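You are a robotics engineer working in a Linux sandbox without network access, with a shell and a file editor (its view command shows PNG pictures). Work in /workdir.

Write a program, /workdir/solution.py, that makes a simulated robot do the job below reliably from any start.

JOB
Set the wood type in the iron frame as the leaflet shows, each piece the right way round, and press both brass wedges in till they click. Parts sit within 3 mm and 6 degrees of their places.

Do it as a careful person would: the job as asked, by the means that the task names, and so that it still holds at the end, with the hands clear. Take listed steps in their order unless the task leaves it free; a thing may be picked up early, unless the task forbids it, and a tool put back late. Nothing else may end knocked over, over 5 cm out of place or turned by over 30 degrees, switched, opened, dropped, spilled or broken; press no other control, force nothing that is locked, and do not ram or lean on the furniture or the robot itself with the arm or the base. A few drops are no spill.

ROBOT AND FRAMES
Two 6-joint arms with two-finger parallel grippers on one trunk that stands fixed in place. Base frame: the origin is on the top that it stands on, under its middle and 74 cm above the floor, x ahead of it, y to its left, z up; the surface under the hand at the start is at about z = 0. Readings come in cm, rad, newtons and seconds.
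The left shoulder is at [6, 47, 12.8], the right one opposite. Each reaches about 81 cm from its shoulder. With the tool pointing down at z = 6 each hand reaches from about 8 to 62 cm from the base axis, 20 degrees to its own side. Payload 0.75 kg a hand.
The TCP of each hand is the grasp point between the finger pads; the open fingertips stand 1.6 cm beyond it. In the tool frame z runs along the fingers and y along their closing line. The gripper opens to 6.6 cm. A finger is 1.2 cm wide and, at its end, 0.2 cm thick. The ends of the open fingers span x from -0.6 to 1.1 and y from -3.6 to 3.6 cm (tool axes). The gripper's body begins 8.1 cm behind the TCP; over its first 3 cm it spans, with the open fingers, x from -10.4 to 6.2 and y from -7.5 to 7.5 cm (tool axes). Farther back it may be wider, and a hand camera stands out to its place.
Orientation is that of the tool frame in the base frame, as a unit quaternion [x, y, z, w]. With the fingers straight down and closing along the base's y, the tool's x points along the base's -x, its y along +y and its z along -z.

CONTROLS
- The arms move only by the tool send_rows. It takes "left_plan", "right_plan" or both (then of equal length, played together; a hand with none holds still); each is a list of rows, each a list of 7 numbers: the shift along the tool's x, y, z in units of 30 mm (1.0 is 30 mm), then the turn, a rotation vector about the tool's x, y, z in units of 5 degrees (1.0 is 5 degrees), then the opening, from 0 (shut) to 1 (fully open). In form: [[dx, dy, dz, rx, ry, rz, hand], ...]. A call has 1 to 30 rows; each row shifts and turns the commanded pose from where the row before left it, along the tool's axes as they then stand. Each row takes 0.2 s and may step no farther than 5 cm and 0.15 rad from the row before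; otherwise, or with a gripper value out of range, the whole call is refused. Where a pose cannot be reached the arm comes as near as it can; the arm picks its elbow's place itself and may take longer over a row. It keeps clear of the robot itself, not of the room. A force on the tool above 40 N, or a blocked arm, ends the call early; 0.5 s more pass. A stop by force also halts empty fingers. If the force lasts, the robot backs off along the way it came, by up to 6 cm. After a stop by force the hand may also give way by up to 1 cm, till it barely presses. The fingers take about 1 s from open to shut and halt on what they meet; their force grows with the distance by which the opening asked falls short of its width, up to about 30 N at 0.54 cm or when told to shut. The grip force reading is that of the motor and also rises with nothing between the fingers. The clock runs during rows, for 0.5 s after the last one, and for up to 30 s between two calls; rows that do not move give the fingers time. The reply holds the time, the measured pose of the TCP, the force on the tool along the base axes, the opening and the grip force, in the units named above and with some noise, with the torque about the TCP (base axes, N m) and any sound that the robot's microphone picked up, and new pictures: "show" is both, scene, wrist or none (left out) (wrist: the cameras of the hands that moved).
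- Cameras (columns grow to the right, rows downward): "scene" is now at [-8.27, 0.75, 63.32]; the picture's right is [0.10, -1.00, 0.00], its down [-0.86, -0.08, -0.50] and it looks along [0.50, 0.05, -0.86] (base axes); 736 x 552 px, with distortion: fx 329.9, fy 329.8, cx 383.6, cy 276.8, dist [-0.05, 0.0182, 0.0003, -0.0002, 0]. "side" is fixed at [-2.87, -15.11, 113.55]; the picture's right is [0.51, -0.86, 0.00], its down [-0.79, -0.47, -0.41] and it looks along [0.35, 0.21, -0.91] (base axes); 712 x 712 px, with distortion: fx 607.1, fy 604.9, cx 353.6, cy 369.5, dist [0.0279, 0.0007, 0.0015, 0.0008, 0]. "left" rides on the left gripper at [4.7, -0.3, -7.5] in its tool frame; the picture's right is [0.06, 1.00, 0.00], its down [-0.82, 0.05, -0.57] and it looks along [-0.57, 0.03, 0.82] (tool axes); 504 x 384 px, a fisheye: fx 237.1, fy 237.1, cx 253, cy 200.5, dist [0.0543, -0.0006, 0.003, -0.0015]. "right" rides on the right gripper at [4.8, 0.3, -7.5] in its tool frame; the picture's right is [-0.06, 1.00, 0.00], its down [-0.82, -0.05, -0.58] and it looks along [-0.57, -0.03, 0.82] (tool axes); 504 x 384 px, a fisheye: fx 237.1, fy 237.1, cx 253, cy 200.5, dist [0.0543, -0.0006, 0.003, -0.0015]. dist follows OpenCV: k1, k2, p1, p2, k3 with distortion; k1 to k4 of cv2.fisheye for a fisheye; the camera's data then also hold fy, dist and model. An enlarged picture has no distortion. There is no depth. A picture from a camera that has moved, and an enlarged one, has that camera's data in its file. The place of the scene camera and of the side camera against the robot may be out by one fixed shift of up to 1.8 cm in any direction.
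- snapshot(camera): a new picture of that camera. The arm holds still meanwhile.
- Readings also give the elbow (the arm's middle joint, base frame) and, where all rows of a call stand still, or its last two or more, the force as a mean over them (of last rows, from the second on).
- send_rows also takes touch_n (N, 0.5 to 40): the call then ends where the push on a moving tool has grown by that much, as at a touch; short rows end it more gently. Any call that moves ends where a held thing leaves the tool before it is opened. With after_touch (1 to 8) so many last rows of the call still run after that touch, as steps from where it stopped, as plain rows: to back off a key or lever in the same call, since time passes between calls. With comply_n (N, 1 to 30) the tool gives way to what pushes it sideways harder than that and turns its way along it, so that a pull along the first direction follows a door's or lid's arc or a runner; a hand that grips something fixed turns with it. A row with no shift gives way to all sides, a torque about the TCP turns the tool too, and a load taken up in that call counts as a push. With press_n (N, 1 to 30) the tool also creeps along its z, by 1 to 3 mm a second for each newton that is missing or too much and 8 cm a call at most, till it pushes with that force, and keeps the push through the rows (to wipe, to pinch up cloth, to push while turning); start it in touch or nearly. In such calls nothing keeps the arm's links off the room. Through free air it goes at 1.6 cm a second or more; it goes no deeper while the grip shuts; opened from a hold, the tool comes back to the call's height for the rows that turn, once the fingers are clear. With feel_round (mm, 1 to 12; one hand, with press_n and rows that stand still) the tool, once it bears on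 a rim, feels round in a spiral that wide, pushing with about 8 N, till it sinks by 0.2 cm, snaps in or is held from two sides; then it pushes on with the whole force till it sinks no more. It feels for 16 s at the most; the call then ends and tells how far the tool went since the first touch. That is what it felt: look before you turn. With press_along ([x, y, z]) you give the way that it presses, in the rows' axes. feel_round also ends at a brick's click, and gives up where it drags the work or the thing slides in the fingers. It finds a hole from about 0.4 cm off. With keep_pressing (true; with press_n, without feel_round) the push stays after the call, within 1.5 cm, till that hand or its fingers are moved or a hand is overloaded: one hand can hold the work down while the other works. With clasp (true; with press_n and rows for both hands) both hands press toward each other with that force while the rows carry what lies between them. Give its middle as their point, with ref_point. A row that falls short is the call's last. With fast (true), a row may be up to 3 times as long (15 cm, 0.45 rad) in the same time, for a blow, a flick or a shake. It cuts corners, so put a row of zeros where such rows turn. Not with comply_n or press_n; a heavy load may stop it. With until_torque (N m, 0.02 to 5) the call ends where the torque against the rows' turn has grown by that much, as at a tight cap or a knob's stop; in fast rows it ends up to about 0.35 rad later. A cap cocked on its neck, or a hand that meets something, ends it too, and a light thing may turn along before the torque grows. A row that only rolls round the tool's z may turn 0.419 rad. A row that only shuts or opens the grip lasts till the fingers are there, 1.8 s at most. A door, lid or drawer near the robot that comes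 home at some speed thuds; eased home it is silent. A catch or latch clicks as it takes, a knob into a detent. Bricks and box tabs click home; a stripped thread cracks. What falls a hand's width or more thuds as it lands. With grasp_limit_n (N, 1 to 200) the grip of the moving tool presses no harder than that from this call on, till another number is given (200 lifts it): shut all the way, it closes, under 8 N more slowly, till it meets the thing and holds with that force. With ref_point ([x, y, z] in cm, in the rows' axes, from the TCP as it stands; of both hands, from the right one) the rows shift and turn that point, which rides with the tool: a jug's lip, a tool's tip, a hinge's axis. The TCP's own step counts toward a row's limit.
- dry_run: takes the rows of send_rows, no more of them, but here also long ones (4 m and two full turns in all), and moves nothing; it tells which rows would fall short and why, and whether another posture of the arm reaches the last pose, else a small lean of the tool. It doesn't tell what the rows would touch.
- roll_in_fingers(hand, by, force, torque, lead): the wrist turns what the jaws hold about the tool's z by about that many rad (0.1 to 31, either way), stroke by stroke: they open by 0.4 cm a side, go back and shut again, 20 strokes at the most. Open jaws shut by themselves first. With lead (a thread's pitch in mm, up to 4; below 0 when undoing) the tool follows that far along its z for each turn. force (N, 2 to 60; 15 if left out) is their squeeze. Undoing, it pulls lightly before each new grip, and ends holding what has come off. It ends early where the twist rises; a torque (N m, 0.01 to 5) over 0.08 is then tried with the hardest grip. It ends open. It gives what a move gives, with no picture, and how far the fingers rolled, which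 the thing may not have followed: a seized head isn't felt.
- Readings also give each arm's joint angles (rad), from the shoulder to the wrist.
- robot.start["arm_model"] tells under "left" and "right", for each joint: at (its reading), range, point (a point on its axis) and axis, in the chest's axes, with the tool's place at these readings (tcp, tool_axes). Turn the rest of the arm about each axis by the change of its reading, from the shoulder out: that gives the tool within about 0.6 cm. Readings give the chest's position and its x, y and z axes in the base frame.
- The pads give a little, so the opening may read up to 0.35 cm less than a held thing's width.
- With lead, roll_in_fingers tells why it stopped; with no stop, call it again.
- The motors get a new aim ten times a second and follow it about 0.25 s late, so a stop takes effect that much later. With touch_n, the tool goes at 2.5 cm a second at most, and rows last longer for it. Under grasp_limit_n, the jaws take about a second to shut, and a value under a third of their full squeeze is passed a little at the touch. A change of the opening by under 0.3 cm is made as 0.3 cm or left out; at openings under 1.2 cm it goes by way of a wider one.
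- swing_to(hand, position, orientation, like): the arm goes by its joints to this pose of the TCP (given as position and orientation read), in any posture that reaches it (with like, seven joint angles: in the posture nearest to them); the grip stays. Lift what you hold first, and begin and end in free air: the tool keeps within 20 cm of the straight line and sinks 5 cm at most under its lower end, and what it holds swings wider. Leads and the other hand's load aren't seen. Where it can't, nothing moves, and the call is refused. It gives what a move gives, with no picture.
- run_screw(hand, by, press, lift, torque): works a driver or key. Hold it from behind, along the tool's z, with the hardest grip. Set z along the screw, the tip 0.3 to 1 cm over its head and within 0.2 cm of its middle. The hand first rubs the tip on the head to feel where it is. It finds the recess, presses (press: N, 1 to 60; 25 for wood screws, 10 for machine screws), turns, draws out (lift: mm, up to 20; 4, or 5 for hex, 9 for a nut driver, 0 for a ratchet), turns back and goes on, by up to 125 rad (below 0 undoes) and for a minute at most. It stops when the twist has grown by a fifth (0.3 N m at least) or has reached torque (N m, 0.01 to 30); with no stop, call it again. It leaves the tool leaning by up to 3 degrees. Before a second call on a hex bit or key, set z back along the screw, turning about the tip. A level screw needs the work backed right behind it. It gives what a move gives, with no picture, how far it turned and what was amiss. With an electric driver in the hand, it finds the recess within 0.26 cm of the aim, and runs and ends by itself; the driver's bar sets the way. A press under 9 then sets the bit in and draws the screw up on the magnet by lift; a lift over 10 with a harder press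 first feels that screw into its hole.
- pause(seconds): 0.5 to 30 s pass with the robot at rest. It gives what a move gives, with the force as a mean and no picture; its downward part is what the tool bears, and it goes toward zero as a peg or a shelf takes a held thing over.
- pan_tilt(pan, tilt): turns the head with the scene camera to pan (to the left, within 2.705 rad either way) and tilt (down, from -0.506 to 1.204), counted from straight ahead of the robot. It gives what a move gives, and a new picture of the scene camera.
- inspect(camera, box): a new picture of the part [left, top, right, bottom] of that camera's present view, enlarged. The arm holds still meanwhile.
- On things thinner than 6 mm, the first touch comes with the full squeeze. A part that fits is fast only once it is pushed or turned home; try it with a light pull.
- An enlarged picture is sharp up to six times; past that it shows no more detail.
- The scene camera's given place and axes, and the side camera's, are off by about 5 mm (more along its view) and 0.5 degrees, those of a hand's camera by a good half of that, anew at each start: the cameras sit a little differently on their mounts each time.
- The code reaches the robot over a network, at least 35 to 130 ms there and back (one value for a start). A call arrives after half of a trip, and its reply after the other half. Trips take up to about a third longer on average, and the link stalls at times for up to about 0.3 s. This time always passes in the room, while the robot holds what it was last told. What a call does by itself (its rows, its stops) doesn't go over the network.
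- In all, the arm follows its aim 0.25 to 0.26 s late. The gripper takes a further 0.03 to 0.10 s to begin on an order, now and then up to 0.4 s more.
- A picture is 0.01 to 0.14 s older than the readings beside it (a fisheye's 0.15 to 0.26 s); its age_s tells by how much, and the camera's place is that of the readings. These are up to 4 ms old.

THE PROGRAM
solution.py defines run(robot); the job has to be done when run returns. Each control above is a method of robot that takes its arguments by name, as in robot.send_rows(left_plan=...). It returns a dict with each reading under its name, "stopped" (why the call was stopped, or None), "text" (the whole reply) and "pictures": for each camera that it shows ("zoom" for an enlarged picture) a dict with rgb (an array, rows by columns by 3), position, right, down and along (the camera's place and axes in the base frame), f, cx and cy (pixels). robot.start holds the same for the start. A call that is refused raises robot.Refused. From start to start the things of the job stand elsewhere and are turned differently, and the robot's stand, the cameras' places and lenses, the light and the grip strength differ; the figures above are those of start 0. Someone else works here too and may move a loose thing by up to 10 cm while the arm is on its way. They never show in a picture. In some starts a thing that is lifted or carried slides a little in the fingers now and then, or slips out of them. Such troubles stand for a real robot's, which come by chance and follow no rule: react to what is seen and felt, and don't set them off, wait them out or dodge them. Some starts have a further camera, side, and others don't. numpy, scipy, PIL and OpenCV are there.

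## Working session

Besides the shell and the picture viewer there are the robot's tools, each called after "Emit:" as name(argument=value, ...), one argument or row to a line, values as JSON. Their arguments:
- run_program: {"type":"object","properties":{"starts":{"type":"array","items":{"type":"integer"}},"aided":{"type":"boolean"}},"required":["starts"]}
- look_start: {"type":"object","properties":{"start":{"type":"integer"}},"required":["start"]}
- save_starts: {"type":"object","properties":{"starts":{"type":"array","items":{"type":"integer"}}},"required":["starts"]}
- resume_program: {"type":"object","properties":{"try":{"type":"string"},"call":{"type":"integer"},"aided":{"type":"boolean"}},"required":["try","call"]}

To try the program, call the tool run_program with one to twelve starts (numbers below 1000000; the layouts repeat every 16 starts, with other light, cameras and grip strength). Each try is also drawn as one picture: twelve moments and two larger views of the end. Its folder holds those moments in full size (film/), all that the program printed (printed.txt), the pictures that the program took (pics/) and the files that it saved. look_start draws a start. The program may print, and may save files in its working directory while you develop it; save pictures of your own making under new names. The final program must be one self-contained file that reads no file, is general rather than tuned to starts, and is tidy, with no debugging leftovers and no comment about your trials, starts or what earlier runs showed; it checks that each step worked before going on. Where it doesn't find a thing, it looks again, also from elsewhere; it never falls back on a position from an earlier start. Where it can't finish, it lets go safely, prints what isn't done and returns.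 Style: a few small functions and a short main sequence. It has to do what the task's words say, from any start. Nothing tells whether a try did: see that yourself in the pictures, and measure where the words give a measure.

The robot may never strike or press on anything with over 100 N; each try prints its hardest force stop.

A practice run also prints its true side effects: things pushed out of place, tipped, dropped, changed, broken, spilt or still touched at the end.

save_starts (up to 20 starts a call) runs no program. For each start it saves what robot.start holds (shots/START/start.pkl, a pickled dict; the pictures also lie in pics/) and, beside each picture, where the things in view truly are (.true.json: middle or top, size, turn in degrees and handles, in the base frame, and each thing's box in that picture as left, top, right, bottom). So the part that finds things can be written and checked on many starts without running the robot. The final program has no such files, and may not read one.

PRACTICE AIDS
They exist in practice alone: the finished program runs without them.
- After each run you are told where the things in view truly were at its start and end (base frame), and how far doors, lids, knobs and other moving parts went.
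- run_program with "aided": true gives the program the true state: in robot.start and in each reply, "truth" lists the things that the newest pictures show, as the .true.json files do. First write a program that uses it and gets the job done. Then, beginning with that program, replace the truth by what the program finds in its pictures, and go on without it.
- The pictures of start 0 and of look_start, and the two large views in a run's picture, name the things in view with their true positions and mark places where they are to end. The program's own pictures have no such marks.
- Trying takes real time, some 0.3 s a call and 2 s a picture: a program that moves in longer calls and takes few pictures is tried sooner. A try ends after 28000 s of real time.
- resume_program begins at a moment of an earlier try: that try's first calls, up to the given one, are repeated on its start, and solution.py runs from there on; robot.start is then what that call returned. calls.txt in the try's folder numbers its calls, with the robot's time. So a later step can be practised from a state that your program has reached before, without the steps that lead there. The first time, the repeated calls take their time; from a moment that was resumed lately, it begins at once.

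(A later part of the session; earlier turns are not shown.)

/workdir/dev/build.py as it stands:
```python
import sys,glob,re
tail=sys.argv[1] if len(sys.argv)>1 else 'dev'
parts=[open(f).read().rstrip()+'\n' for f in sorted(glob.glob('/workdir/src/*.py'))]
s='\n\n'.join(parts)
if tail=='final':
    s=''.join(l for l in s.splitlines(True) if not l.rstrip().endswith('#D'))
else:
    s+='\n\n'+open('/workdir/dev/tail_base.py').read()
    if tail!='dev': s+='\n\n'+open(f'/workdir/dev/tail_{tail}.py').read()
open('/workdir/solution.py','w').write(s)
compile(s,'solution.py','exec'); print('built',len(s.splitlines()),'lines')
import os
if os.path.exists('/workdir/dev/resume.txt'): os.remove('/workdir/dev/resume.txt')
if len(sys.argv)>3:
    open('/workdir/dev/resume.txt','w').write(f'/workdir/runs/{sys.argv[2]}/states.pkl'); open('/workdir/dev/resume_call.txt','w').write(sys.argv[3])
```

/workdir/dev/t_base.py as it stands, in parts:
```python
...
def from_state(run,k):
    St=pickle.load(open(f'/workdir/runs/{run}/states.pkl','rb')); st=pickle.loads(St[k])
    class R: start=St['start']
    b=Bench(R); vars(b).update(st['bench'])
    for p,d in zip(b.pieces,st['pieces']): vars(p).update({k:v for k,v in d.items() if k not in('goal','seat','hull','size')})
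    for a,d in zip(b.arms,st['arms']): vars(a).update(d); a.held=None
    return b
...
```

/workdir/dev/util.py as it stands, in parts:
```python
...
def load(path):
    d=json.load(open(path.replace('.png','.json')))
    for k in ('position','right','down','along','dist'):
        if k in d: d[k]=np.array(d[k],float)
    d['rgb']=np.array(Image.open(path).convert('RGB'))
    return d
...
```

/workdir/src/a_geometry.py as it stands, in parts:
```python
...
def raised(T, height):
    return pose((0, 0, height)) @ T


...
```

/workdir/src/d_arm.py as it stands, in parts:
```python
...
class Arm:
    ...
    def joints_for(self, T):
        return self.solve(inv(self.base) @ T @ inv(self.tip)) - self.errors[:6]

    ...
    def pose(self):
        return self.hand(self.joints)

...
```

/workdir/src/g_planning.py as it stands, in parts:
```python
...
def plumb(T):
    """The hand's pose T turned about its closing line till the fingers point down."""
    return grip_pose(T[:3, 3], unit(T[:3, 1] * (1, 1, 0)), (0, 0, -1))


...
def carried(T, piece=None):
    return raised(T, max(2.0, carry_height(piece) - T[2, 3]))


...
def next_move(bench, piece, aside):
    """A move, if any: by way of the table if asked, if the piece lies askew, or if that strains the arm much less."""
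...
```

Emit:
resume_program(
  try="044_start1004",
  call=533,
  aided=true,
)

```text
start 1004: the program ran to its end; ended at 1714 s after 235 calls; force stops 0; side effects: none; picture: runs/048_start1004/film.png
truly, at the start (base frame, cm): star type block middle [27.9, 49.1, 1.2], turned 172.0 degrees; letter s type block middle [42.8, 14.3, 1.2], turned 163.0 degrees; letter k type block middle [44.1, -1.0, 1.2], turned -146.0 degrees; letter n type block middle [15.2, 27.1, 1.2], turned -4.0 degrees; letter a type block middle [36.1, 19.9, 1.2], turned -88.0 degrees; letter h type block middle [40.4, 37.2, 1.2], turned -163.0 degrees; letter t type block middle [18.1, 10.6, 1.2], turned -86.0 degrees; heart type block middle [24.5, 39.3, 1.2], turned -11.0 degrees; diamond border strip middle [30.6, -36.1, 1.2], turned 171.0 degrees; spacing stick middle [21.8, -24.8, 0.7], turned 0.0 degrees; spacing stick middle [23.7, -29.5, 0.7], turned 179.0 degrees; long brass wedge middle [24.1, -44.9, 0.9], turned 93.0 degrees; short brass wedge middle [30.9, -44.1, 0.9], turned 30.0 degrees; type layout card middle [57.0, 26.0, 10.7], turned -99.0 degrees; leaflet middle [60.4, -20.0, 13.3], turned -87.0 degrees
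truly, at the end (base frame, cm): star type block middle [30.2, 9.5, 3.2], turned -90.0 degrees; letter s type block middle [30.2, 7.1, 3.2], turned -90.0 degrees; letter k type block middle [30.2, 4.5, 3.2], turned -90.0 degrees; letter n type block middle [30.1, 1.8, 3.2], turned -90.0 degrees; letter a type block middle [30.1, -1.1, 3.2], turned -90.0 degrees; letter h type block middle [30.1, -3.9, 3.2], turned 90.0 degrees; letter t type block middle [30.1, -6.4, 3.2], turned -90.0 degrees; heart type block middle [30.1, -8.7, 3.2], turned -90.0 degrees; diamond border strip middle [35.0, 0.0, 3.2], turned -90.0 degrees; spacing stick middle [27.0, 0.0, 2.7], turned 90.0 degrees; spacing stick middle [33.3, 0.0, 2.7], turned 90.0 degrees; long brass wedge middle [25.0, 0.0, 3.1], turned 91.0 degrees; short brass wedge middle [30.1, -10.9, 3.1], turned -90.0 degrees; type layout card middle [57.0, 26.0, 10.7], turned -99.0 degrees
Looking again, because the long wedge had to be pushed into the open.
The type is set, and both wedges have clicked.
```

```bash
cd /workdir && cp -r src dev/versions/src_v7 && for r in runs/040_*; do echo $r; cut -c1-150 $r/printed.txt | uniq -c | tail -8; done; cat dev/tail_p5.py; echo; grep -l "left the tool" runs/0{24,25,31,35,36,37,39,43,44,45}_*/printed.txt | wc -l; ls -d runs/0{24,25,31,35,36,37,39,43,44,45}_* | wc -l
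```

```text
runs/040_start0
      1 Looking again, because DROPPED diamond strip.
      1 Looking again, because DROPPED star block.
      1 Looking again, because DROPPED A block.
      1 Looking again, because the A block is not where it was.
      1 Looking again, because the right hand met something on its way down.
      1 Looking again, because DROPPED long wedge.
      1 The type is set, and both wedges have clicked.
runs/040_start13
      1            ~~~~~~~~~~~~^^
      1 Refused: it found no way there; nothing moved
      1 Looking again, because the right arm was stopped: stopped in row 30 (right hand): the arm was blocked (arm near the robot's body); the commanded pose 
      1 Trouble in clearing the right hand: it found no way there; nothing moved.
      1 Not done: the long wedge is not in its place.
      1 Not done: the short wedge is not in its place.
runs/040_start2
      1 Looking again, because the diamond strip is not where it was.
      1 Looking again, because DROPPED diamond strip.
      1 Looking again, because DROPPED star block.
      1 Looking again, because DROPPED T block.
      1 Looking again, because DROPPED long wedge.
      1 Looking again, because the short wedge is not where it was.
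      1 The type is set, and both wedges have clicked.
runs/040_start5
      1 Looking again, because DROPPED far stick.
      1 Looking again, because the near stick is not where it was.
      1 Looking again, because DROPPED A block.
      1 Looking again, because the right hand met something on its way down.
      1 Looking again, because no hand can get at the A block.
      1 Looking again, because DROPPED heart block.
      1 Looking again, because DROPPED long wedge.
      1 The type is set, and both wedges have clicked.
runs/040_start6
      1 Looking again, because DROPPED far stick.
      1 Looking again, because the far stick does not close up.
      1 Looking again, because DROPPED star block.
      1 Looking again, because DROPPED H block.
      1 Looking again, because DROPPED long wedge.
      1 The type is set, and both wedges have clicked.
runs/040_start8
      1 Looking again, because no hand can get at the S block.
      1 Looking again, because the right hand met something on its way down.
      1 Looking again, because no hand can get at the S block.
      1 Looking again, because the fingers missed the S block.
      1 Looking again, because DROPPED N block.
      1 Looking again, because DROPPED short wedge.
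      4 Looking again, because no hand can get at the short wedge.
      1 Not done: the short wedge is not in its place.
# drop some pieces on purpose over or beside the frame, and hide one from the head
import random
_job=_main
def _main(robot):
    global try_entry
    rng=random.Random(int(robot.start['left_position'][0]*100)+1); names=[p.name for p in leaflet_pieces()]
    todo={rng.choice(names[:3]),*rng.sample(names[3:11],2),rng.choice(names[11:])}; real=try_entry; hidden=rng.choice(names[3:])
    def try_entry(bench,arm,seat,way):
        piece=arm.held
        if piece.name in todo:
            todo.discard(piece.name)
            T=bench.frame@flat(rng.uniform(-4,4),rng.uniform(-4,4),0)@seat@flat(0,0,0,rng.uniform(-.3,.3))
            travel(bench,arm,carried(T@inv(arm.hold),piece)); arm.set_fingers(FULL_WIDTH); arm.set_fingers(0); trace('DROP',piece.name); truth(bench,arm,piece)
            raise Trouble('DROPPED '+piece.name)
        return real(bench,arm,seat,way)
    survey=Bench.survey; once=[1]
    def blind(bench):
        survey(bench)
        if once:
            once.pop(); p=next(p for p in bench.pieces if p.name==hidden); trace('HIDDEN',hidden,p.pose[:3,3]); p.pose=None
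    Bench.survey=blind
    _job(robot)

16
118
```

```bash
cd /workdir && python dev/build.py final && awk 'length>120' solution.py; grep -n -e "trace(" -e "keep(" -e "truth" -e "save_state" -e "open(" -e "pickle" solution.py; python - <<'EOF'
import ast,re
s=open('/workdir/solution.py').read(); t=ast.parse(s)
names=[n.name for n in ast.walk(t) if isinstance(n,(ast.FunctionDef,ast.ClassDef))]
names+=[x.id for n in t.body if isinstance(n,ast.Assign) for tg in n.targets for x in ast.walk(tg) if isinstance(x,ast.Name)]
print('unused',[n for n in set(names) if len(re.findall(r'\b'+n+r'\b',s))<2 and not n.startswith('__')])
for f in ast.walk(t):
    if isinstance(f,ast.FunctionDef):
        used={x.id for x in ast.walk(f) if isinstance(x,ast.Name)}
        for a in f.args.args:
            if a.arg not in used and a.arg!='self': print('unused arg',f.name,a.arg)
EOF
sed -n 1,40p solution.py; cp solution.py dev/versions/final_v3.py
```

```text
built 2015 lines
1127:    def in_the_open(self, points):
1136:        return off_the_robot(points) and self.in_the_open(points) and self.clearance(points, obstacles) > 0.3
1149:                and self.in_the_open(points) and self.clearance(fingers, obstacles) > finger_gap
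unused ['run']
"""Set the wood type in the iron frame as the leaflet shows, and press both brass wedges in till they click.

The head finds the frame and the pieces; each hand then learns its own errors from views of the frame. A piece is
looked at before it is taken, in the hand, and in its place. After any trouble the hands are emptied, everything is
looked for again, and the leaflet's steps are taken up where they stand. Lengths are in cm and angles in rad.
"""
import math
from collections import Counter, namedtuple
from functools import cached_property, lru_cache, partial
from itertools import combinations, islice, product

import cv2
import numpy as np
from scipy.linalg import block_diag
from scipy.optimize import least_squares
from scipy.spatial import ConvexHull
from scipy.spatial.transform import Rotation

TABLE, STONE, IRON, WOOD, DARK_WOOD, BLUE_INK, RED_INK, BRASS, GLARE, UNKNOWN = range(10)
COLOURS = np.array([(105, 135, 148), (190, 185, 178), (58, 58, 60), (175, 135, 85), (100, 66, 46),
                    (52, 50, 75), (190, 52, 55), (150, 110, 25), (250, 240, 180), (45, 45, 45)], float)


# ---------------------------------------------------------------- poses and solids

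def rot(axis, angle):
    c, s = math.cos(angle), math.sin(angle)
    if axis == 'x':
        return np.array([[1, 0, 0], [0, c, -s], [0, s, c]])
    if axis == 'y':
        return np.array([[c, 0, s], [0, 1, 0], [-s, 0, c]])
    return np.array([[c, -s, 0], [s, c, 0], [0, 0, 1]])


def pose(position=(0, 0, 0), turn=np.eye(3)):
    T = np.eye(4)
    T[:3, :3], T[:3, 3] = turn, position
    return T
```

Emit:
run_program(
  starts=[1012,1013,1014,1015,1016,1017,1018,1019,1020,1021,1022,1023],
)

```text
start 1012: the program ran to its end; ended at 1480 s after 667 calls; force stops 0; side effects: none; picture: runs/049_start1012/film.png
truly, at the start (base frame, cm): star type block middle [20.7, 37.8, 1.2], turned 144.0 degrees; letter s type block middle [45.2, 23.6, 1.2], turned -132.0 degrees; letter k type block middle [26.6, 23.6, 1.2], turned -10.0 degrees; letter n type block middle [10.7, 21.5, 1.2], turned 168.0 degrees; letter a type block middle [39.3, 43.0, 1.2], turned -23.0 degrees; letter h type block middle [36.1, 23.8, 1.2], turned -9.0 degrees; letter t type block middle [12.3, 12.9, 1.2], turned -129.0 degrees; heart type block middle [30.4, 33.1, 1.2], turned -19.0 degrees; diamond border strip middle [24.2, -21.2, 1.2], turned 4.0 degrees; spacing stick middle [30.8, -25.9, 0.7], turned 2.0 degrees; spacing stick middle [14.7, -1.7, 0.7], turned 96.0 degrees; long brass wedge middle [27.8, -42.2, 0.9], turned -55.0 degrees; short brass wedge middle [37.6, -33.5, 0.9], turned 64.0 degrees; leaflet middle [57.4, -19.4, 13.3], turned -89.0 degrees; type layout card middle [60.4, 24.5, 10.7], turned -81.0 degrees
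truly, at the end (base frame, cm): star type block middle [30.1, 9.5, 3.2], turned -90.0 degrees; letter s type block middle [30.1, 7.1, 3.2], turned -90.0 degrees; letter k type block middle [30.1, 4.5, 3.2], turned -90.0 degrees; letter n type block middle [30.1, 1.8, 3.2], turned -90.0 degrees; letter a type block middle [30.1, -1.1, 3.2], turned -90.0 degrees; letter h type block middle [30.1, -3.9, 3.2], turned -90.0 degrees; letter t type block middle [30.1, -6.4, 3.2], turned -90.0 degrees; heart type block middle [30.1, -8.7, 3.2], turned -90.0 degrees; diamond border strip middle [34.9, 0.0, 3.2], turned 90.0 degrees; spacing stick middle [33.3, 0.0, 2.7], turned -90.0 degrees; spacing stick middle [27.0, 0.0, 2.7], turned 90.0 degrees; long brass wedge middle [24.9, 0.0, 3.1], turned 90.0 degrees; short brass wedge middle [30.1, -10.9, 3.1], turned -90.0 degrees
Looking again, because the right arm was stopped: stopped in row 13 (right hand): the held thing left the tool; the commanded pose is now the measured one.
Looking again, because the near stick is not where it was.
The type is set, and both wedges have clicked.

start 1013: the program ran to its end; ended at 1267 s after 596 calls; force stops 0; side effects: none; picture: runs/049_start1013/film.png
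truly, at the start (base frame, cm): star type block middle [30.4, 51.4, 1.2], turned 11.0 degrees; letter s type block middle [42.5, 21.4, 1.2], turned 95.0 degrees; letter k type block middle [11.1, -4.9, 1.2], turned 170.0 degrees; letter n type block middle [46.9, 47.4, 1.2], turned 147.0 degrees; letter a type block middle [35.9, 46.1, 1.2], turned -174.0 degrees; letter h type block middle [24.7, 28.0, 1.2], turned 139.0 degrees; letter t type block middle [29.9, 35.7, 1.2], turned 12.0 degrees; heart type block middle [11.5, 12.6, 1.2], turned 73.0 degrees; diamond border strip middle [32.2, -18.4, 1.2], turned 174.0 degrees; spacing stick middle [21.5, -24.0, 0.7], turned 174.0 degrees; spacing stick middle [26.9, -36.1, 0.7], turned 2.0 degrees; long brass wedge middle [10.2, -30.6, 0.9], turned 83.0 degrees; short brass wedge middle [42.0, -49.1, 0.9], turned 38.0 degrees; type layout card middle [58.1, 22.6, 10.7], turned -84.0 degrees; leaflet middle [58.7, -19.4, 13.3], turned -85.0 degrees
truly, at the end (base frame, cm): star type block middle [30.1, 9.5, 3.2], turned -90.0 degrees; letter s type block middle [30.1, 7.1, 3.2], turned 90.0 degrees; letter k type block middle [30.1, 4.5, 3.2], turned -90.0 degrees; letter n type block middle [30.1, 1.8, 3.2], turned 90.0 degrees; letter a type block middle [30.1, -1.1, 3.2], turned -90.0 degrees; letter h type block middle [30.1, -3.9, 3.2], turned 90.0 degrees; letter t type block middle [30.1, -6.4, 3.2], turned -90.0 degrees; heart type block middle [30.0, -8.7, 3.2], turned -90.0 degrees; diamond border strip middle [35.0, 0.0, 3.2], turned 90.0 degrees; spacing stick middle [26.9, 0.0, 2.7], turned -90.0 degrees; spacing stick middle [33.3, 0.0, 2.7], turned -90.0 degrees; long brass wedge middle [24.9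, 0.0, 3.1], turned 90.0 degrees; short brass wedge middle [30.1, -10.9, 3.1], turned -90.0 degrees
Looking again, because the right arm was stopped: stopped in row 9 (right hand): the held thing left the tool; the commanded pose is now the measured one.
The type is set, and both wedges have clicked.

start 1014: the program ran to its end; ended at 1183 s after 564 calls; force stops 0; side effects: none; picture: runs/049_start1014/film.png
truly, at the start (base frame, cm): star type block middle [22.8, 20.4, 1.2], turned 3.0 degrees; letter s type block middle [38.4, 39.7, 1.2], turned -99.0 degrees; letter k type block middle [31.9, 49.5, 1.2], turned -15.0 degrees; letter n type block middle [27.1, 35.9, 1.2], turned 74.0 degrees; letter a type block middle [47.8, 21.7, 1.2], turned 113.0 degrees; letter h type block middle [10.5, 3.6, 1.2], turned -81.0 degrees; letter t type block middle [29.4, 24.4, 1.2], turned -47.0 degrees; heart type block middle [43.2, 8.6, 1.2], turned 148.0 degrees; diamond border strip middle [27.4, -21.7, 1.2], turned 5.0 degrees; spacing stick middle [32.3, -27.0, 0.7], turned -5.0 degrees; spacing stick middle [34.0, -51.0, 0.7], turned -11.0 degrees; long brass wedge middle [23.1, -34.0, 0.9], turned 112.0 degrees; short brass wedge middle [34.6, -40.4, 0.9], turned -153.0 degrees; leaflet middle [58.6, -25.7, 13.3], turned -83.0 degrees; type layout card middle [62.2, 19.2, 10.7], turned -86.0 degrees
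truly, at the end (base frame, cm): star type block middle [30.1, 9.5, 3.2], turned -90.0 degrees; letter s type block middle [30.1, 7.1, 3.2], turned -90.0 degrees; letter k type block middle [30.1, 4.5, 3.2], turned -90.0 degrees; letter n type block middle [30.1, 1.8, 3.2], turned 90.0 degrees; letter a type block middle [30.1, -1.1, 3.2], turned -90.0 degrees; letter h type block middle [30.1, -3.9, 3.2], turned -90.0 degrees; letter t type block middle [30.1, -6.4, 3.2], turned -90.0 degrees; heart type block middle [30.1, -8.7, 3.2], turned -90.0 degrees; diamond border strip middle [35.0, 0.0, 3.2], turned -90.0 degrees; spacing stick middle [26.9, 0.0, 2.7], turned 90.0 degrees; spacing stick middle [33.3, 0.0, 2.7], turned -90.0 degrees; long brass wedge middle [24.9, 0.0, 3.1], turned 90.0 degrees; short brass wedge middle [30.1, -10.9, 3.1], turned -89.0 degrees
The type is set, and both wedges have clicked.

start 1015: the program ran to its end; ended at 1165 s after 532 calls; force stops 0; side effects: none; picture: runs/049_start1015/film.png
truly, at the start (base frame, cm): star type block middle [45.9, 22.9, 1.2], turned -166.0 degrees; letter s type block middle [29.6, 51.0, 1.2], turned -19.0 degrees; letter k type block middle [18.9, 33.2, 1.2], turned -153.0 degrees; letter n type block middle [22.1, 24.7, 1.2], turned 104.0 degrees; letter a type block middle [46.4, 50.4, 1.2], turned -133.0 degrees; letter h type block middle [32.6, 32.5, 1.2], turned -113.0 degrees; letter t type block middle [37.8, 38.6, 1.2], turned 27.0 degrees; heart type block middle [39.7, 57.7, 1.2], turned 154.0 degrees; diamond border strip middle [41.9, -21.3, 1.2], turned 119.0 degrees; spacing stick middle [14.1, -28.9, 0.7], turned -85.0 degrees; spacing stick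 middle [36.6, -43.2, 0.7], turned -151.0 degrees; long brass wedge middle [19.7, -12.0, 0.9], turned 48.0 degrees; short brass wedge middle [20.9, -20.6, 0.9], turned -176.0 degrees; leaflet middle [61.7, -19.2, 13.3], turned -88.0 degrees; type layout card middle [60.0, 23.8, 10.7], turned -82.0 degrees
truly, at the end (base frame, cm): star type block middle [35.1, 14.5, 3.2], turned -90.0 degrees; letter s type block middle [35.1, 12.1, 3.2], turned -90.0 degrees; letter k type block middle [35.1, 9.5, 3.2], turned -90.0 degrees; letter n type block middle [35.1, 6.8, 3.2], turned 90.0 degrees; letter a type block middle [35.1, 3.9, 3.2], turned -90.0 degrees; letter h type block middle [35.1, 1.1, 3.2], turned -90.0 degrees; letter t type block middle [35.1, -1.4, 3.2], turned -90.0 degrees; heart type block middle [35.1, -3.7, 3.2], turned -90.0 degrees; diamond border strip middle [40.0, 5.0, 3.2], turned 90.0 degrees; spacing stick middle [32.0, 5.0, 2.7], turned 90.0 degrees; spacing stick middle [38.3, 4.9, 2.7], turned -90.0 degrees; long brass wedge middle [30.0, 5.0, 3.1], turned 90.0 degrees; short brass wedge middle [35.1, -5.9, 3.1], turned -90.0 degrees
The type is set, and both wedges have clicked.

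start 1016: the program ran to its end; ended at 1191 s after 563 calls; force stops 0; side effects: none; picture: runs/049_start1016/film.png
truly, at the start (base frame, cm): star type block middle [14.6, -9.7, 1.2], turned -105.0 degrees; letter s type block middle [22.2, 30.8, 1.2], turned -51.0 degrees; letter k type block middle [23.2, 24.3, 1.2], turned -2.0 degrees; letter n type block middle [36.6, 44.0, 1.2], turned 98.0 degrees; letter a type block middle [28.8, 21.1, 1.2], turned -176.0 degrees; letter h type block middle [11.0, 32.9, 1.2], turned 69.0 degrees; letter t type block middle [51.5, 28.4, 1.2], turned 115.0 degrees; heart type block middle [43.5, 13.6, 1.2], turned 31.0 degrees; diamond border strip middle [18.8, -25.1, 1.2], turned -62.0 degrees; spacing stick middle [37.4, -28.1, 0.7], turned -162.0 degrees; spacing stick middle [35.1, -51.3, 0.7], turned -118.0 degrees; long brass wedge middle [22.4, -39.9, 0.9], turned 44.0 degrees; short brass wedge middle [44.6, -42.7, 0.9], turned -78.0 degrees; leaflet middle [65.1, -24.9, 13.3], turned -93.0 degrees; type layout card middle [64.6, 20.4, 10.7], turned -88.0 degrees
truly, at the end (base frame, cm): star type block middle [35.1, 4.5, 3.2], turned -90.0 degrees; letter s type block middle [35.1, 2.1, 3.2], turned 90.0 degrees; letter k type block middle [35.1, -0.5, 3.2], turned -90.0 degrees; letter n type block middle [35.1, -3.2, 3.2], turned 90.0 degrees; letter a type block middle [35.1, -6.1, 3.2], turned -90.0 degrees; letter h type block middle [35.1, -8.9, 3.2], turned 90.0 degrees; letter t type block middle [35.1, -11.4, 3.2], turned -90.0 degrees; heart type block middle [35.0, -13.7, 3.2], turned -90.0 degrees; diamond border strip middle [39.9, -5.0, 3.2], turned -90.0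 degrees; spacing stick middle [38.3, -5.0, 2.7], turned -90.0 degrees; spacing stick middle [31.9, -5.0, 2.7], turned -90.0 degrees; long brass wedge middle [29.9, -5.0, 3.1], turned 90.0 degrees; short brass wedge middle [35.1, -15.9, 3.1], turned -90.0 degrees
Looking again, because the H block is not where it was.
The type is set, and both wedges have clicked.

start 1017: the program ran to its end; ended at 1461 s after 657 calls; force stops 0; side effects: none; picture: runs/049_start1017/film.png
truly, at the start (base frame, cm): star type block middle [46.3, 6.0, 1.2], turned 133.0 degrees; letter s type block middle [23.8, 6.8, 1.2], turned -91.0 degrees; letter k type block middle [47.2, 15.9, 1.2], turned -57.0 degrees; letter n type block middle [16.4, 31.7, 1.2], turned -45.0 degrees; letter a type block middle [33.6, 7.5, 1.2], turned -10.0 degrees; letter h type block middle [17.5, 0.9, 1.2], turned -30.0 degrees; letter t type block middle [21.7, 22.7, 1.2], turned -76.0 degrees; heart type block middle [33.8, 29.0, 1.2], turned 129.0 degrees; diamond border strip middle [39.5, -42.8, 1.2], turned -95.0 degrees; spacing stick middle [30.5, -63.3, 0.7], turned -2.0 degrees; spacing stick middle [18.4, -33.5, 0.7], turned -29.0 degrees; long brass wedge middle [46.0, -37.6, 0.9], turned 108.0 degrees; short brass wedge middle [44.8, -54.0, 0.9], turned -54.0 degrees; leaflet middle [61.2, -35.6, 13.3], turned -95.0 degrees; type layout card middle [65.7, 7.7, 10.7], turned -96.0 degrees
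truly, at the end (base frame, cm): star type block middle [35.1, -5.5, 3.2], turned -90.0 degrees; letter s type block middle [35.1, -7.9, 3.2], turned -90.0 degrees; letter k type block middle [35.1, -10.5, 3.2], turned -90.0 degrees; letter n type block middle [35.1, -13.2, 3.2], turned 90.0 degrees; letter a type block middle [35.1, -16.1, 3.2], turned -90.0 degrees; letter h type block middle [35.1, -18.9, 3.2], turned -90.0 degrees; letter t type block middle [35.1, -21.4, 3.2], turned -90.0 degrees; heart type block middle [35.1, -23.7, 3.2], turned -90.0 degrees; diamond border strip middle [39.9, -15.0, 3.2], turned 90.0 degrees; spacing stick middle [38.3, -15.0, 2.7], turned 90.0 degrees; spacing stick middle [32.0, -15.0, 2.7], turned -90.0 degrees; long brass wedge middle [29.9, -15.0, 3.1], turned 90.0 degrees; short brass wedge middle [35.1, -25.9, 3.1], turned -90.0 degrees; leaflet middle [61.2, -35.6, 13.3], turned -95.0 degrees
Looking again, because the diamond strip is not where it was.
Looking again, because the K block is not where it was.
The type is set, and both wedges have clicked.

start 1018: the program ran to its end; ended at 1160 s after 564 calls; force stops 0; side effects: none; picture: runs/049_start1018/film.png
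truly, at the start (base frame, cm): star type block middle [40.7, 50.3, 1.2], turned -178.0 degrees; letter s type block middle [25.0, 36.6, 1.2], turned -73.0 degrees; letter k type block middle [46.2, 25.1, 1.2], turned -132.0 degrees; letter n type block middle [30.8, 55.0, 1.2], turned -113.0 degrees; letter a type block middle [12.0, 32.2, 1.2], turned 89.0 degrees; letter h type block middle [14.0, 8.0, 1.2], turned 54.0 degrees; letter t type block middle [27.4, 28.4, 1.2], turned -122.0 degrees; heart type block middle [41.6, 36.5, 1.2], turned 33.0 degrees; diamond border strip middle [27.5, -13.1, 1.2], turned -6.0 degrees; spacing stick middle [38.9, -21.7, 0.7], turned 171.0 degrees; spacing stick middle [26.3, -30.3, 0.7], turned 11.0 degrees; long brass wedge middle [28.2, -38.9, 0.9], turned -132.0 degrees; short brass wedge middle [46.4, -38.0, 0.9], turned 108.0 degrees; type layout card middle [65.6, 30.0, 10.7], turned -93.0 degrees; leaflet middle [64.0, -14.2, 13.3], turned -93.0 degrees
truly, at the end (base frame, cm): star type block middle [35.1, 14.5, 3.2], turned -90.0 degrees; letter s type block middle [35.1, 12.1, 3.2], turned -90.0 degrees; letter k type block middle [35.1, 9.5, 3.2], turned -90.0 degrees; letter n type block middle [35.1, 6.8, 3.2], turned 90.0 degrees; letter a type block middle [35.1, 3.9, 3.2], turned -90.0 degrees; letter h type block middle [35.1, 1.1, 3.2], turned 90.0 degrees; letter t type block middle [35.1, -1.4, 3.2], turned -90.0 degrees; heart type block middle [35.1, -3.7, 3.2], turned -90.0 degrees; diamond border strip middle [40.0, 5.0, 3.2], turned -90.0 degrees; spacing stick middle [38.3, 5.0, 2.7], turned 90.0 degrees; spacing stick middle [32.0, 5.0, 2.7], turned -90.0 degrees; long brass wedge middle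 [30.0, 5.0, 3.1], turned 90.0 degrees; short brass wedge middle [35.1, -5.9, 3.1], turned -90.0 degrees
Looking again, because the far stick is not where it was.
The type is set, and both wedges have clicked.

start 1019: the program ran to its end; ended at 1062 s after 517 calls; force stops 0; side effects: none; picture: runs/049_start1019/film.png
truly, at the start (base frame, cm): star type block middle [47.2, 8.6, 1.2], turned 170.0 degrees; letter s type block middle [27.1, 21.9, 1.2], turned 16.0 degrees; letter k type block middle [14.8, -4.6, 1.2], turned 5.0 degrees; letter n type block middle [14.1, 25.0, 1.2], turned -110.0 degrees; letter a type block middle [24.2, 32.8, 1.2], turned -70.0 degrees; letter h type block middle [45.6, 0.4, 1.2], turned -12.0 degrees; letter t type block middle [40.1, 18.7, 1.2], turned 27.0 degrees; heart type block middle [45.5, 23.9, 1.2], turned 88.0 degrees; diamond border strip middle [40.6, -18.8, 1.2], turned 45.0 degrees; spacing stick middle [9.8, -17.8, 0.7], turned 142.0 degrees; spacing stick middle [34.3, -51.0, 0.7], turned 2.0 degrees; long brass wedge middle [24.2, -39.5, 0.9], turned -94.0 degrees; short brass wedge middle [40.5, -33.7, 0.9], turned 109.0 degrees; leaflet middle [60.5, -20.8, 13.3], turned -91.0 degrees; type layout card middle [61.4, 20.9, 10.7], turned -85.0 degrees
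truly, at the end (base frame, cm): star type block middle [30.1, 9.5, 3.2], turned -90.0 degrees; letter s type block middle [30.1, 7.1, 3.2], turned 90.0 degrees; letter k type block middle [30.1, 4.5, 3.2], turned -90.0 degrees; letter n type block middle [30.1, 1.8, 3.2], turned -90.0 degrees; letter a type block middle [30.1, -1.1, 3.2], turned -90.0 degrees; letter h type block middle [30.1, -3.9, 3.2], turned -90.0 degrees; letter t type block middle [30.1, -6.4, 3.2], turned -90.0 degrees; heart type block middle [30.1, -8.7, 3.2], turned -90.0 degrees; diamond border strip middle [34.9, 0.0, 3.2], turned 90.0 degrees; spacing stick middle [27.0, 0.0, 2.7], turned 90.0 degrees; spacing stick middle [33.3, 0.0, 2.7], turned 90.0 degrees; long brass wedge middle [24.9, 0.0, 3.1], turned 90.0 degrees; short brass wedge middle [30.1, -10.9, 3.1], turned -90.0 degrees
The type is set, and both wedges have clicked.

start 1020: the program ran to its end; ended at 1228 s after 575 calls; force stops 0; side effects: none; picture: runs/049_start1020/film.png
truly, at the start (base frame, cm): star type block middle [27.9, 49.1, 1.2], turned 172.0 degrees; letter s type block middle [42.8, 14.3, 1.2], turned 163.0 degrees; letter k type block middle [44.1, -1.0, 1.2], turned -146.0 degrees; letter n type block middle [15.2, 27.1, 1.2], turned -4.0 degrees; letter a type block middle [36.1, 19.9, 1.2], turned -88.0 degrees; letter h type block middle [40.4, 37.2, 1.2], turned -163.0 degrees; letter t type block middle [18.1, 10.6, 1.2], turned -86.0 degrees; heart type block middle [24.5, 39.3, 1.2], turned -11.0 degrees; diamond border strip middle [30.6, -36.1, 1.2], turned 171.0 degrees; spacing stick middle [21.8, -24.8, 0.7], turned 0.0 degrees; spacing stick middle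 [23.7, -29.5, 0.7], turned 179.0 degrees; long brass wedge middle [24.1, -44.9, 0.9], turned 93.0 degrees; short brass wedge middle [30.9, -44.1, 0.9], turned 30.0 degrees; type layout card middle [57.0, 26.0, 10.7], turned -99.0 degrees; leaflet middle [60.4, -19.9, 13.3], turned -87.0 degrees
truly, at the end (base frame, cm): star type block middle [30.1, 9.5, 3.2], turned -90.0 degrees; letter s type block middle [30.1, 7.1, 3.2], turned -90.0 degrees; letter k type block middle [30.1, 4.5, 3.2], turned -90.0 degrees; letter n type block middle [30.1, 1.8, 3.2], turned -90.0 degrees; letter a type block middle [30.1, -1.1, 3.2], turned -90.0 degrees; letter h type block middle [30.1, -3.9, 3.2], turned 90.0 degrees; letter t type block middle [30.1, -6.4, 3.2], turned -90.0 degrees; heart type block middle [30.1, -8.7, 3.2], turned -90.0 degrees; diamond border strip middle [35.0, 0.0, 3.2], turned 90.0 degrees; spacing stick middle [27.0, 0.0, 2.7], turned 90.0 degrees; spacing stick middle [33.3, 0.0, 2.7], turned 90.0 degrees; long brass wedge middle [24.9, 0.0, 3.1], turned 90.0 degrees; short brass wedge middle [30.1, -10.8, 3.1], turned -90.0 degrees; type layout card middle [57.0, 26.0, 10.7], turned -99.0 degrees; ink pad middle [56.5, -56.0, 0.8], turned -82.0 degrees
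The type is set, and both wedges have clicked.

start 1021: the program ran to its end; ended at 1256 s after 582 calls; force stops 0; side effects: none; picture: runs/049_start1021/film.png
truly, at the start (base frame, cm): star type block middle [18.0, 12.2, 1.2], turned 102.0 degrees; letter s type block middle [13.2, 30.3, 1.2], turned 135.0 degrees; letter k type block middle [43.8, -11.0, 1.2], turned -11.0 degrees; letter n type block middle [33.7, 18.9, 1.2], turned -18.0 degrees; letter a type block middle [40.2, 48.0, 1.2], turned 140.0 degrees; letter h type block middle [16.8, -9.2, 1.2], turned 154.0 degrees; letter t type block middle [23.3, 23.3, 1.2], turned 147.0 degrees; heart type block middle [43.4, -1.0, 1.2], turned 10.0 degrees; diamond border strip middle [34.8, -20.5, 1.2], turned 4.0 degrees; spacing stick middle [28.2, -27.4, 0.7], turned -14.0 degrees; spacing stick middle [35.2, -41.8, 0.7], turned -15.0 degrees; long brass wedge middle [10.9, -32.6, 0.9], turned -18.0 degrees; short brass wedge middle [31.4, -34.9, 0.9], turned 106.0 degrees; leaflet middle [58.3, -19.8, 13.3], turned -89.0 degrees; type layout card middle [57.5, 26.1, 10.7], turned -85.0 degrees
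truly, at the end (base frame, cm): star type block middle [30.1, 9.5, 3.2], turned -90.0 degrees; letter s type block middle [30.1, 7.1, 3.2], turned 90.0 degrees; letter k type block middle [30.1, 4.5, 3.2], turned -90.0 degrees; letter n type block middle [30.1, 1.8, 3.2], turned -90.0 degrees; letter a type block middle [30.1, -1.1, 3.2], turned -90.0 degrees; letter h type block middle [30.1, -3.9, 3.2], turned 90.0 degrees; letter t type block middle [30.1, -6.4, 3.2], turned -90.0 degrees; heart type block middle [30.1, -8.7, 3.2], turned -90.0 degrees; diamond border strip middle [35.0, 0.0, 3.2], turned -90.0 degrees; spacing stick middle [26.9, 0.0, 2.7], turned 90.0 degrees; spacing stick middle [33.3, 0.0, 2.7], turned -90.0 degrees; long brass wedge middle [24.9, 0.0, 3.1], turned 90.0 degrees; short brass wedge middle [30.1, -10.9, 3.1], turned -90.0 degrees; type layout card middle [57.5, 26.1, 10.7], turned -85.0 degrees
Looking again, because the diamond strip is not where it was.
The type is set, and both wedges have clicked.

start 1022: the program ran to its end; ended at 1670 s after 698 calls; force stops 0; side effects: none; picture: runs/049_start1022/film.png
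truly, at the start (base frame, cm): star type block middle [31.7, 10.8, 1.2], turned -139.0 degrees; letter s type block middle [26.5, 19.4, 1.2], turned -134.0 degrees; letter k type block middle [15.6, 0.5, 1.2], turned 17.0 degrees; letter n type block middle [36.5, 21.1, 1.2], turned 164.0 degrees; letter a type block middle [32.6, 35.6, 1.2], turned 47.0 degrees; letter h type block middle [45.5, -0.4, 1.2], turned 149.0 degrees; letter t type block middle [19.7, 28.8, 1.2], turned 152.0 degrees; heart type block middle [15.6, 35.7, 1.2], turned -132.0 degrees; diamond border strip middle [13.3, -26.1, 1.2], turned 4.0 degrees; spacing stick middle [28.5, -34.0, 0.7], turned 2.0 degrees; spacing stick middle [38.5, -54.8, 0.7], turned 104.0 degrees; long brass wedge middle [19.3, -41.9, 0.9], turned 120.0 degrees; short brass wedge middle [29.8, -52.2, 0.9], turned 15.0 degrees; leaflet middle [56.6, -28.7, 13.3], turned -89.0 degrees; type layout card middle [60.5, 13.3, 10.7], turned -87.0 degrees
truly, at the end (base frame, cm): star type block middle [30.2, -0.5, 3.2], turned -90.0 degrees; letter s type block middle [30.2, -2.9, 3.2], turned -90.0 degrees; letter k type block middle [30.1, -5.5, 3.2], turned -90.0 degrees; letter n type block middle [30.1, -8.2, 3.2], turned -90.0 degrees; letter a type block middle [30.1, -11.1, 3.2], turned -90.0 degrees; letter h type block middle [30.1, -13.9, 3.2], turned 90.0 degrees; letter t type block middle [30.1, -16.4, 3.2], turned -90.0 degrees; heart type block middle [30.1, -18.7, 3.2], turned -90.0 degrees; diamond border strip middle [35.0, -10.0, 3.2], turned -90.0 degrees; spacing stick middle [27.0, -10.0, 2.7], turned 90.0 degrees; spacing stick middle [33.3, -10.0, 2.7], turned 90.0 degrees; long brass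 wedge middle [14.9, -20.0, 0.9], turned 1.0 degrees; short brass wedge middle [29.8, -52.2, 0.9], turned 15.0 degrees; leaflet middle [56.6, -28.7, 13.3], turned -89.0 degrees
Looking again, because the right arm was stopped: stopped in row 11 (right hand): the held thing left the tool; the commanded pose is now the measured one.
Looking again, because the right hand would have to swing round too low down.
Looking again, because the right hand would have to swing round too low down.
Looking again, because the right hand would have to swing round too low down.
Looking again, because the right hand would have to swing round too low down.
Not done: the long wedge is not in its place.
Not done: the short wedge is not in its place.

start 1023: the program ran to its end; ended at 1173 s after 562 calls; force stops 0; side effects: none; picture: runs/049_start1023/film.png
truly, at the start (base frame, cm): star type block middle [33.3, 44.3, 1.2], turned -105.0 degrees; letter s type block middle [30.7, 26.1, 1.2], turned 161.0 degrees; letter k type block middle [39.4, 23.9, 1.2], turned 143.0 degrees; letter n type block middle [37.8, 33.5, 1.2], turned 126.0 degrees; letter a type block middle [45.4, 14.6, 1.2], turned -94.0 degrees; letter h type block middle [46.7, -1.5, 1.2], turned -96.0 degrees; letter t type block middle [16.3, 34.4, 1.2], turned 135.0 degrees; heart type block middle [34.3, 14.5, 1.2], turned 122.0 degrees; diamond border strip middle [18.6, -27.9, 1.2], turned -76.0 degrees; spacing stick middle [40.5, -32.8, 0.7], turned -1.0 degrees; spacing stick middle [36.2, -41.5, 0.7], turned -3.0 degrees; long brass wedge middle [30.6, -54.2, 0.9], turned -14.0 degrees; short brass wedge middle [38.0, -47.0, 0.9], turned -56.0 degrees; leaflet middle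 [65.1, -23.4, 13.3], turned -89.0 degrees; type layout card middle [64.4, 21.7, 10.7], turned -85.0 degrees
truly, at the end (base frame, cm): star type block middle [35.2, 4.5, 3.2], turned -90.0 degrees; letter s type block middle [35.2, 2.1, 3.2], turned -90.0 degrees; letter k type block middle [35.1, -0.5, 3.2], turned -90.0 degrees; letter n type block middle [35.1, -3.2, 3.2], turned 90.0 degrees; letter a type block middle [35.1, -6.1, 3.2], turned -90.0 degrees; letter h type block middle [35.1, -8.9, 3.2], turned -90.0 degrees; letter t type block middle [35.1, -11.4, 3.2], turned -90.0 degrees; heart type block middle [35.1, -13.7, 3.2], turned -90.0 degrees; diamond border strip middle [39.9, -5.0, 3.2], turned -90.0 degrees; spacing stick middle [32.0, -5.0, 2.7], turned 90.0 degrees; spacing stick middle [38.3, -5.0, 2.7], turned 90.0 degrees; long brass wedge middle [29.9, -5.0, 3.1], turned 90.0 degrees; short brass wedge middle [35.1, -15.9, 3.1], turned -90.0 degrees
The type is set, and both wedges have clicked.
```

```bash
cd /workdir; grep -n "pan_tilt" runs/049_start1022/calls.txt | tail -16 | cut -d: -f2 | tr '\n' ';'; echo; sed -n 560,698p runs/049_start1022/calls.txt | awk '{printf "%s:%s ", $1, substr($4,1,4)}'; ls runs/049_start1022/pics | tail -70 | grep png | tr '\n' ' '; cat dev/show.py
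```

```text
6 17.2 s pan_tilt;7 18.7 s pan_tilt;9 20.2 s pan_tilt;421 884.7 s pan_tilt;465 1005.3 s pan_tilt;467 1010.9 s pan_tilt;490 1059.7 s pan_tilt;548 1247.2 s pan_tilt;550 1252.6 s pan_tilt;573 1301.2 s pan_tilt;596 1386.0 s pan_tilt;598 1391.3 s pan_tilt;623 1441.9 s pan_tilt;646 1526.2 s pan_tilt;648 1531.6 s pan_tilt;676 1585.2 s pan_tilt;
560:send 561:send 562:send 563:send 564:send 565:snap 566:send 567:send 568:send 569:send 570:send 571:send 572:send 573:pan_ 574:insp 575:send 576:send 577:snap 578:send 579:send 580:snap 581:send 582:send 583:send 584:snap 585:send 586:send 587:send 588:snap 589:send 590:send 591:send 592:send 593:send 594:send 595:send 596:pan_ 597:insp 598:pan_ 599:insp 600:insp 601:send 602:send 603:snap 604:send 605:send 606:send 607:send 608:send 609:send 610:send 611:send 612:send 613:send 614:snap 615:send 616:send 617:send 618:send 619:send 620:send 621:send 622:send 623:pan_ 624:insp 625:send 626:send 627:snap 628:send 629:send 630:snap 631:send 632:send 633:send 634:snap 635:send 636:send 637:send 638:snap 639:send 640:send 641:send 642:send 643:send 644:send 645:send 646:pan_ 647:insp 648:pan_ 649:insp 650:insp 651:send 652:send 653:snap 654:send 655:send 656:send 657:send 658:send 659:send 660:send 661:send 662:send 663:send 664:send 665:send 666:send 667:send 668:snap 669:send 670:send 671:send 672:send 673:send 674:send 675:send 676:pan_ 677:insp 678:send 679:send 680:snap 681:send 682:send 683:snap 684:send 685:send 686:send 687:snap 688:send 689:send 690:send 691:snap 692:send 693:send 694:send 695:send 696:send 697:send 698:send 606_zoom.png 609_right.png 619_right.png 627_scene.png 628_zoom.png 631_right.png 634_right.png 638_right.png 642_right.png 651_scene.png 652_zoom.png 653_scene.png 654_zoom.png 655_zoom.png 658_right.png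 669_right.png 678_scene.png 679_zoom.png 682_right.png 685_right.png 689_right.png 693_right.png 702_scene.png 703_zoom.png 704_scene.png 705_zoom.png 706_zoom.png 709_right.png 724_right.png 732_scene.png 733_zoom.png 736_right.png 739_right.png 743_right.png 747_right.png import sys
from util import *
run=sys.argv[1]; ims=[]
for k in sys.argv[2:]:
    for f in sorted(glob.glob(f'/workdir/runs/{run}/pics/{int(k):03d}_*.png')):
        im=np.array(Image.open(f).convert('RGB')); im=cv2.resize(im,(504,384),interpolation=cv2.INTER_AREA)
        cv2.putText(im,k,(5,20),0,0.7,(255,255,0),2); ims.append(im)
save(grid(ims,min(3,len(ims))))
```

```bash
cd /workdir && python dev/build.py p11 && cd dev && python show.py 049_start1022 631 634 638 642 2>&1 | tail -1
```

```text
built 2135 lines
```

Emit:
resume_program(
  try="049_start1022",
  call=596,
  aided=true,
)

```text
start 1022: the program ran to its end; ended at 2066 s after 232 calls; force stops 0; side effects: none; picture: runs/050_start1022/film.png
truly, at the start (base frame, cm): star type block middle [31.7, 10.8, 1.2], turned -139.0 degrees; letter s type block middle [26.5, 19.4, 1.2], turned -134.0 degrees; letter k type block middle [15.6, 0.5, 1.2], turned 17.0 degrees; letter n type block middle [36.5, 21.1, 1.2], turned 164.0 degrees; letter a type block middle [32.6, 35.6, 1.2], turned 47.0 degrees; letter h type block middle [45.5, -0.4, 1.2], turned 149.0 degrees; letter t type block middle [19.7, 28.8, 1.2], turned 152.0 degrees; heart type block middle [15.6, 35.7, 1.2], turned -132.0 degrees; diamond border strip middle [13.3, -26.1, 1.2], turned 4.0 degrees; spacing stick middle [28.5, -34.0, 0.7], turned 2.0 degrees; spacing stick middle [38.5, -54.8, 0.7], turned 104.0 degrees; long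 brass wedge middle [19.3, -41.9, 0.9], turned 120.0 degrees; short brass wedge middle [29.8, -52.2, 0.9], turned 15.0 degrees; leaflet middle [56.6, -28.7, 13.3], turned -89.0 degrees; type layout card middle [60.5, 13.3, 10.7], turned -87.0 degrees
truly, at the end (base frame, cm): star type block middle [30.2, -0.5, 3.2], turned -90.0 degrees; letter s type block middle [30.2, -2.9, 3.2], turned -90.0 degrees; letter k type block middle [30.2, -5.5, 3.2], turned -90.0 degrees; letter n type block middle [30.2, -8.2, 3.2], turned -90.0 degrees; letter a type block middle [30.2, -11.1, 3.2], turned -90.0 degrees; letter h type block middle [30.2, -13.9, 3.2], turned 90.0 degrees; letter t type block middle [30.2, -16.4, 3.2], turned -90.0 degrees; heart type block middle [30.2, -18.7, 3.2], turned -90.0 degrees; diamond border strip middle [35.0, -9.9, 3.2], turned -90.0 degrees; spacing stick middle [27.0, -10.0, 2.7], turned 90.0 degrees; spacing stick middle [33.3, -10.0, 2.7], turned 90.0 degrees; long brass wedge middle [14.9, -20.0, 0.9], turned 1.0 degrees; short brass wedge middle [29.8, -52.2, 0.9], turned 15.0 degrees; leaflet middle [56.6, -28.7, 13.3], turned -89.0 degrees
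Looking again, because the right hand would have to swing round too low down.
Looking again, because the right hand would have to swing round too low down.
Looking again, because the right hand would have to swing round too low down.
Looking again, because the right hand would have to swing round too low down.
Not done: the long wedge is not in its place.
Not done: the short wedge is not in its place.
```

View /workdir/pics/a.png

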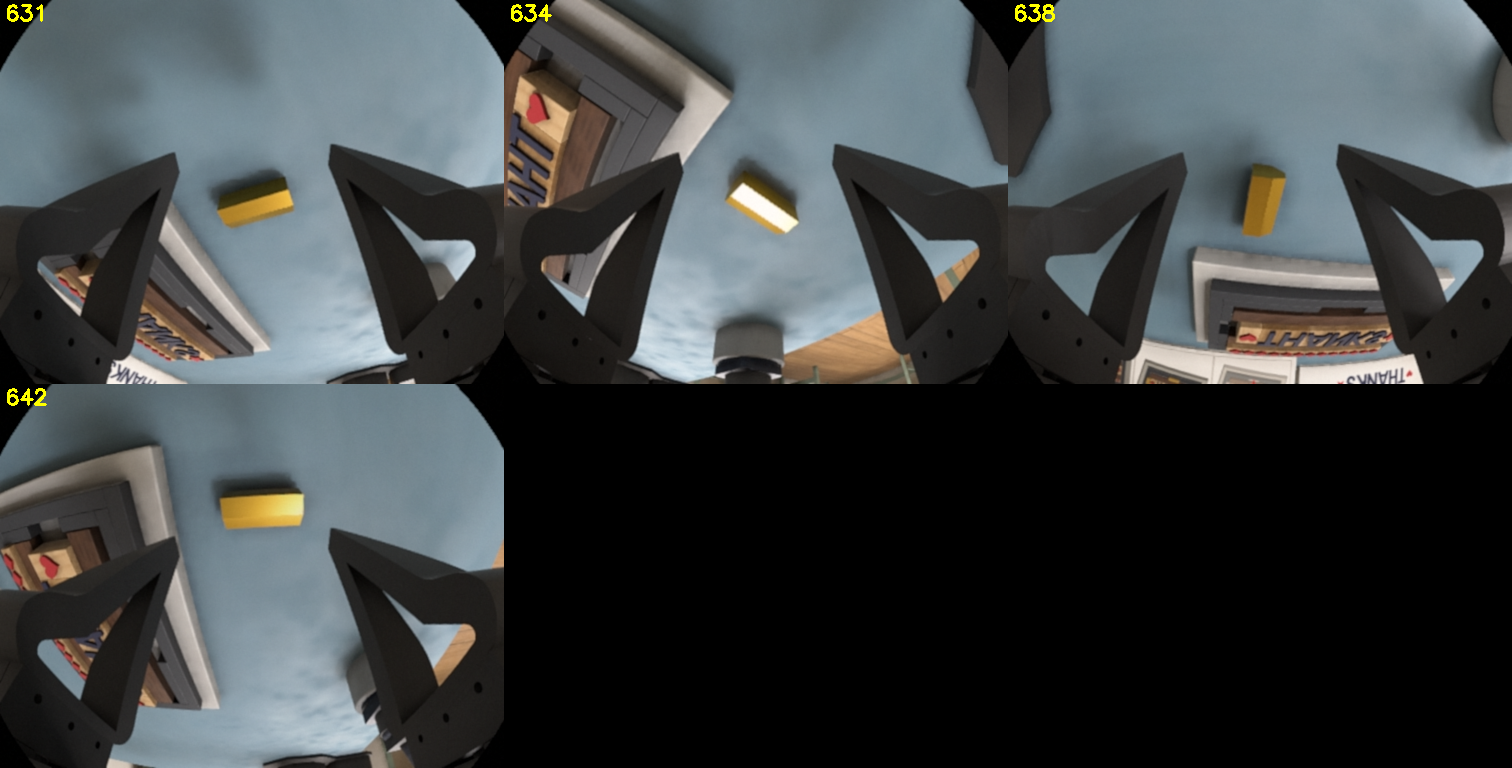

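```bash
cd /workdir && grep -e MOVE -e TROUBLE -e examined -e "piece long" runs/050_start1022/trace.txt | cut -c1-170; cd dev; cat > t_tmp.py <<'EOF'
from t_base import *
run='050_start1022'
St=pickle.load(open(f'/workdir/runs/{run}/states.pkl','rb')); ks=[k for k in St if k!='start']
b=from_state(run,ks[-1]); p=b.pieces[-2]; print(ks[-1],p.pose)
mv=next_move(b,p,False); arm=mv.arm; T=p.pose@mv.grip
for name,P in (('grip',T),('1.4',raised(T,1.4)),('carried',carried(T)),('plumb',plumb(carried(T)))): print(name,arm.joints_for(P))
EOF
python t_tmp.py
```

```text
[78 1588] MOVE long wedge right final 2.12 6.60 45.00 45.00
[81 1603] piece long wedge 0.68 95 0.89 [ 14.02 -19.77   0.9 ] [0.01 0.1  0.  ]
[84 1618] TROUBLE the right hand would have to swing round too low down
[123 1728] examined long wedge 3 0.76[ 0.    1.   -0.    0.89] 0.76[ 0.    1.   -0.    0.89] 0.63[ 0.    1.   -0.    0.89] 0.62[-0.  -0.   1.   1.1] 0.62[0.  0.  1.  1.1]
[123 1728] MOVE long wedge right final 3.62 6.60 45.00 45.00
[127 1745] piece long wedge 0.69 97 0.92 [ 14.02 -19.82   0.88] [-0.11  0.03  0.  ]
[130 1759] TROUBLE the right hand would have to swing round too low down
[168 1867] examined long wedge 3 0.76[ 0.    1.   -0.    0.89] 0.76[ 0.    1.   -0.    0.89] 0.63[ 0.   1.  -0.   0.9] 0.62[-0.  -0.   1.   1.1] 0.62[0.  0.  1.  1.1]
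[168 1867] MOVE long wedge right final 5.12 6.60 45.00 45.00
[172 1884] piece long wedge 0.69 97 0.92 [ 14.06 -19.84   0.87] [-0.12  0.02  0.  ]
[175 1898] TROUBLE the right hand would have to swing round too low down
[220 2014] examined long wedge 3 0.77[ 0.    1.   -0.    0.89] 0.77[ 0.    1.   -0.    0.89] 0.63[-0.   -0.    1.    1.11] 0.63[0.  0.  1.  1.1] 0.63[ 0.    1.   -0.    0
[220 2014] MOVE long wedge right final 6.62 6.60 45.00 45.00
[224 2030] piece long wedge 0.65 91 0.83 [ 14.03 -19.86   0.88] [-0.15  0.02  0.  ]
[227 2045] TROUBLE the right hand would have to swing round too low down
210 [[  1.    -0.     0.01  14.  ]
 [  0.01  -0.    -1.   -19.87]
 [  0.     1.    -0.     0.9 ]
 [  0.     0.     0.     1.  ]]
grip [ 0.92 -0.14  2.83  1.98  0.49 -2.49]
1.4 [ 0.92 -0.22  2.81  1.8   0.46 -2.29]
carried [ 0.92 -0.45  2.74  1.2   0.48 -1.62]
plumb [ 1.27 -0.12  2.2  -0.01  1.05 -0.26]
```

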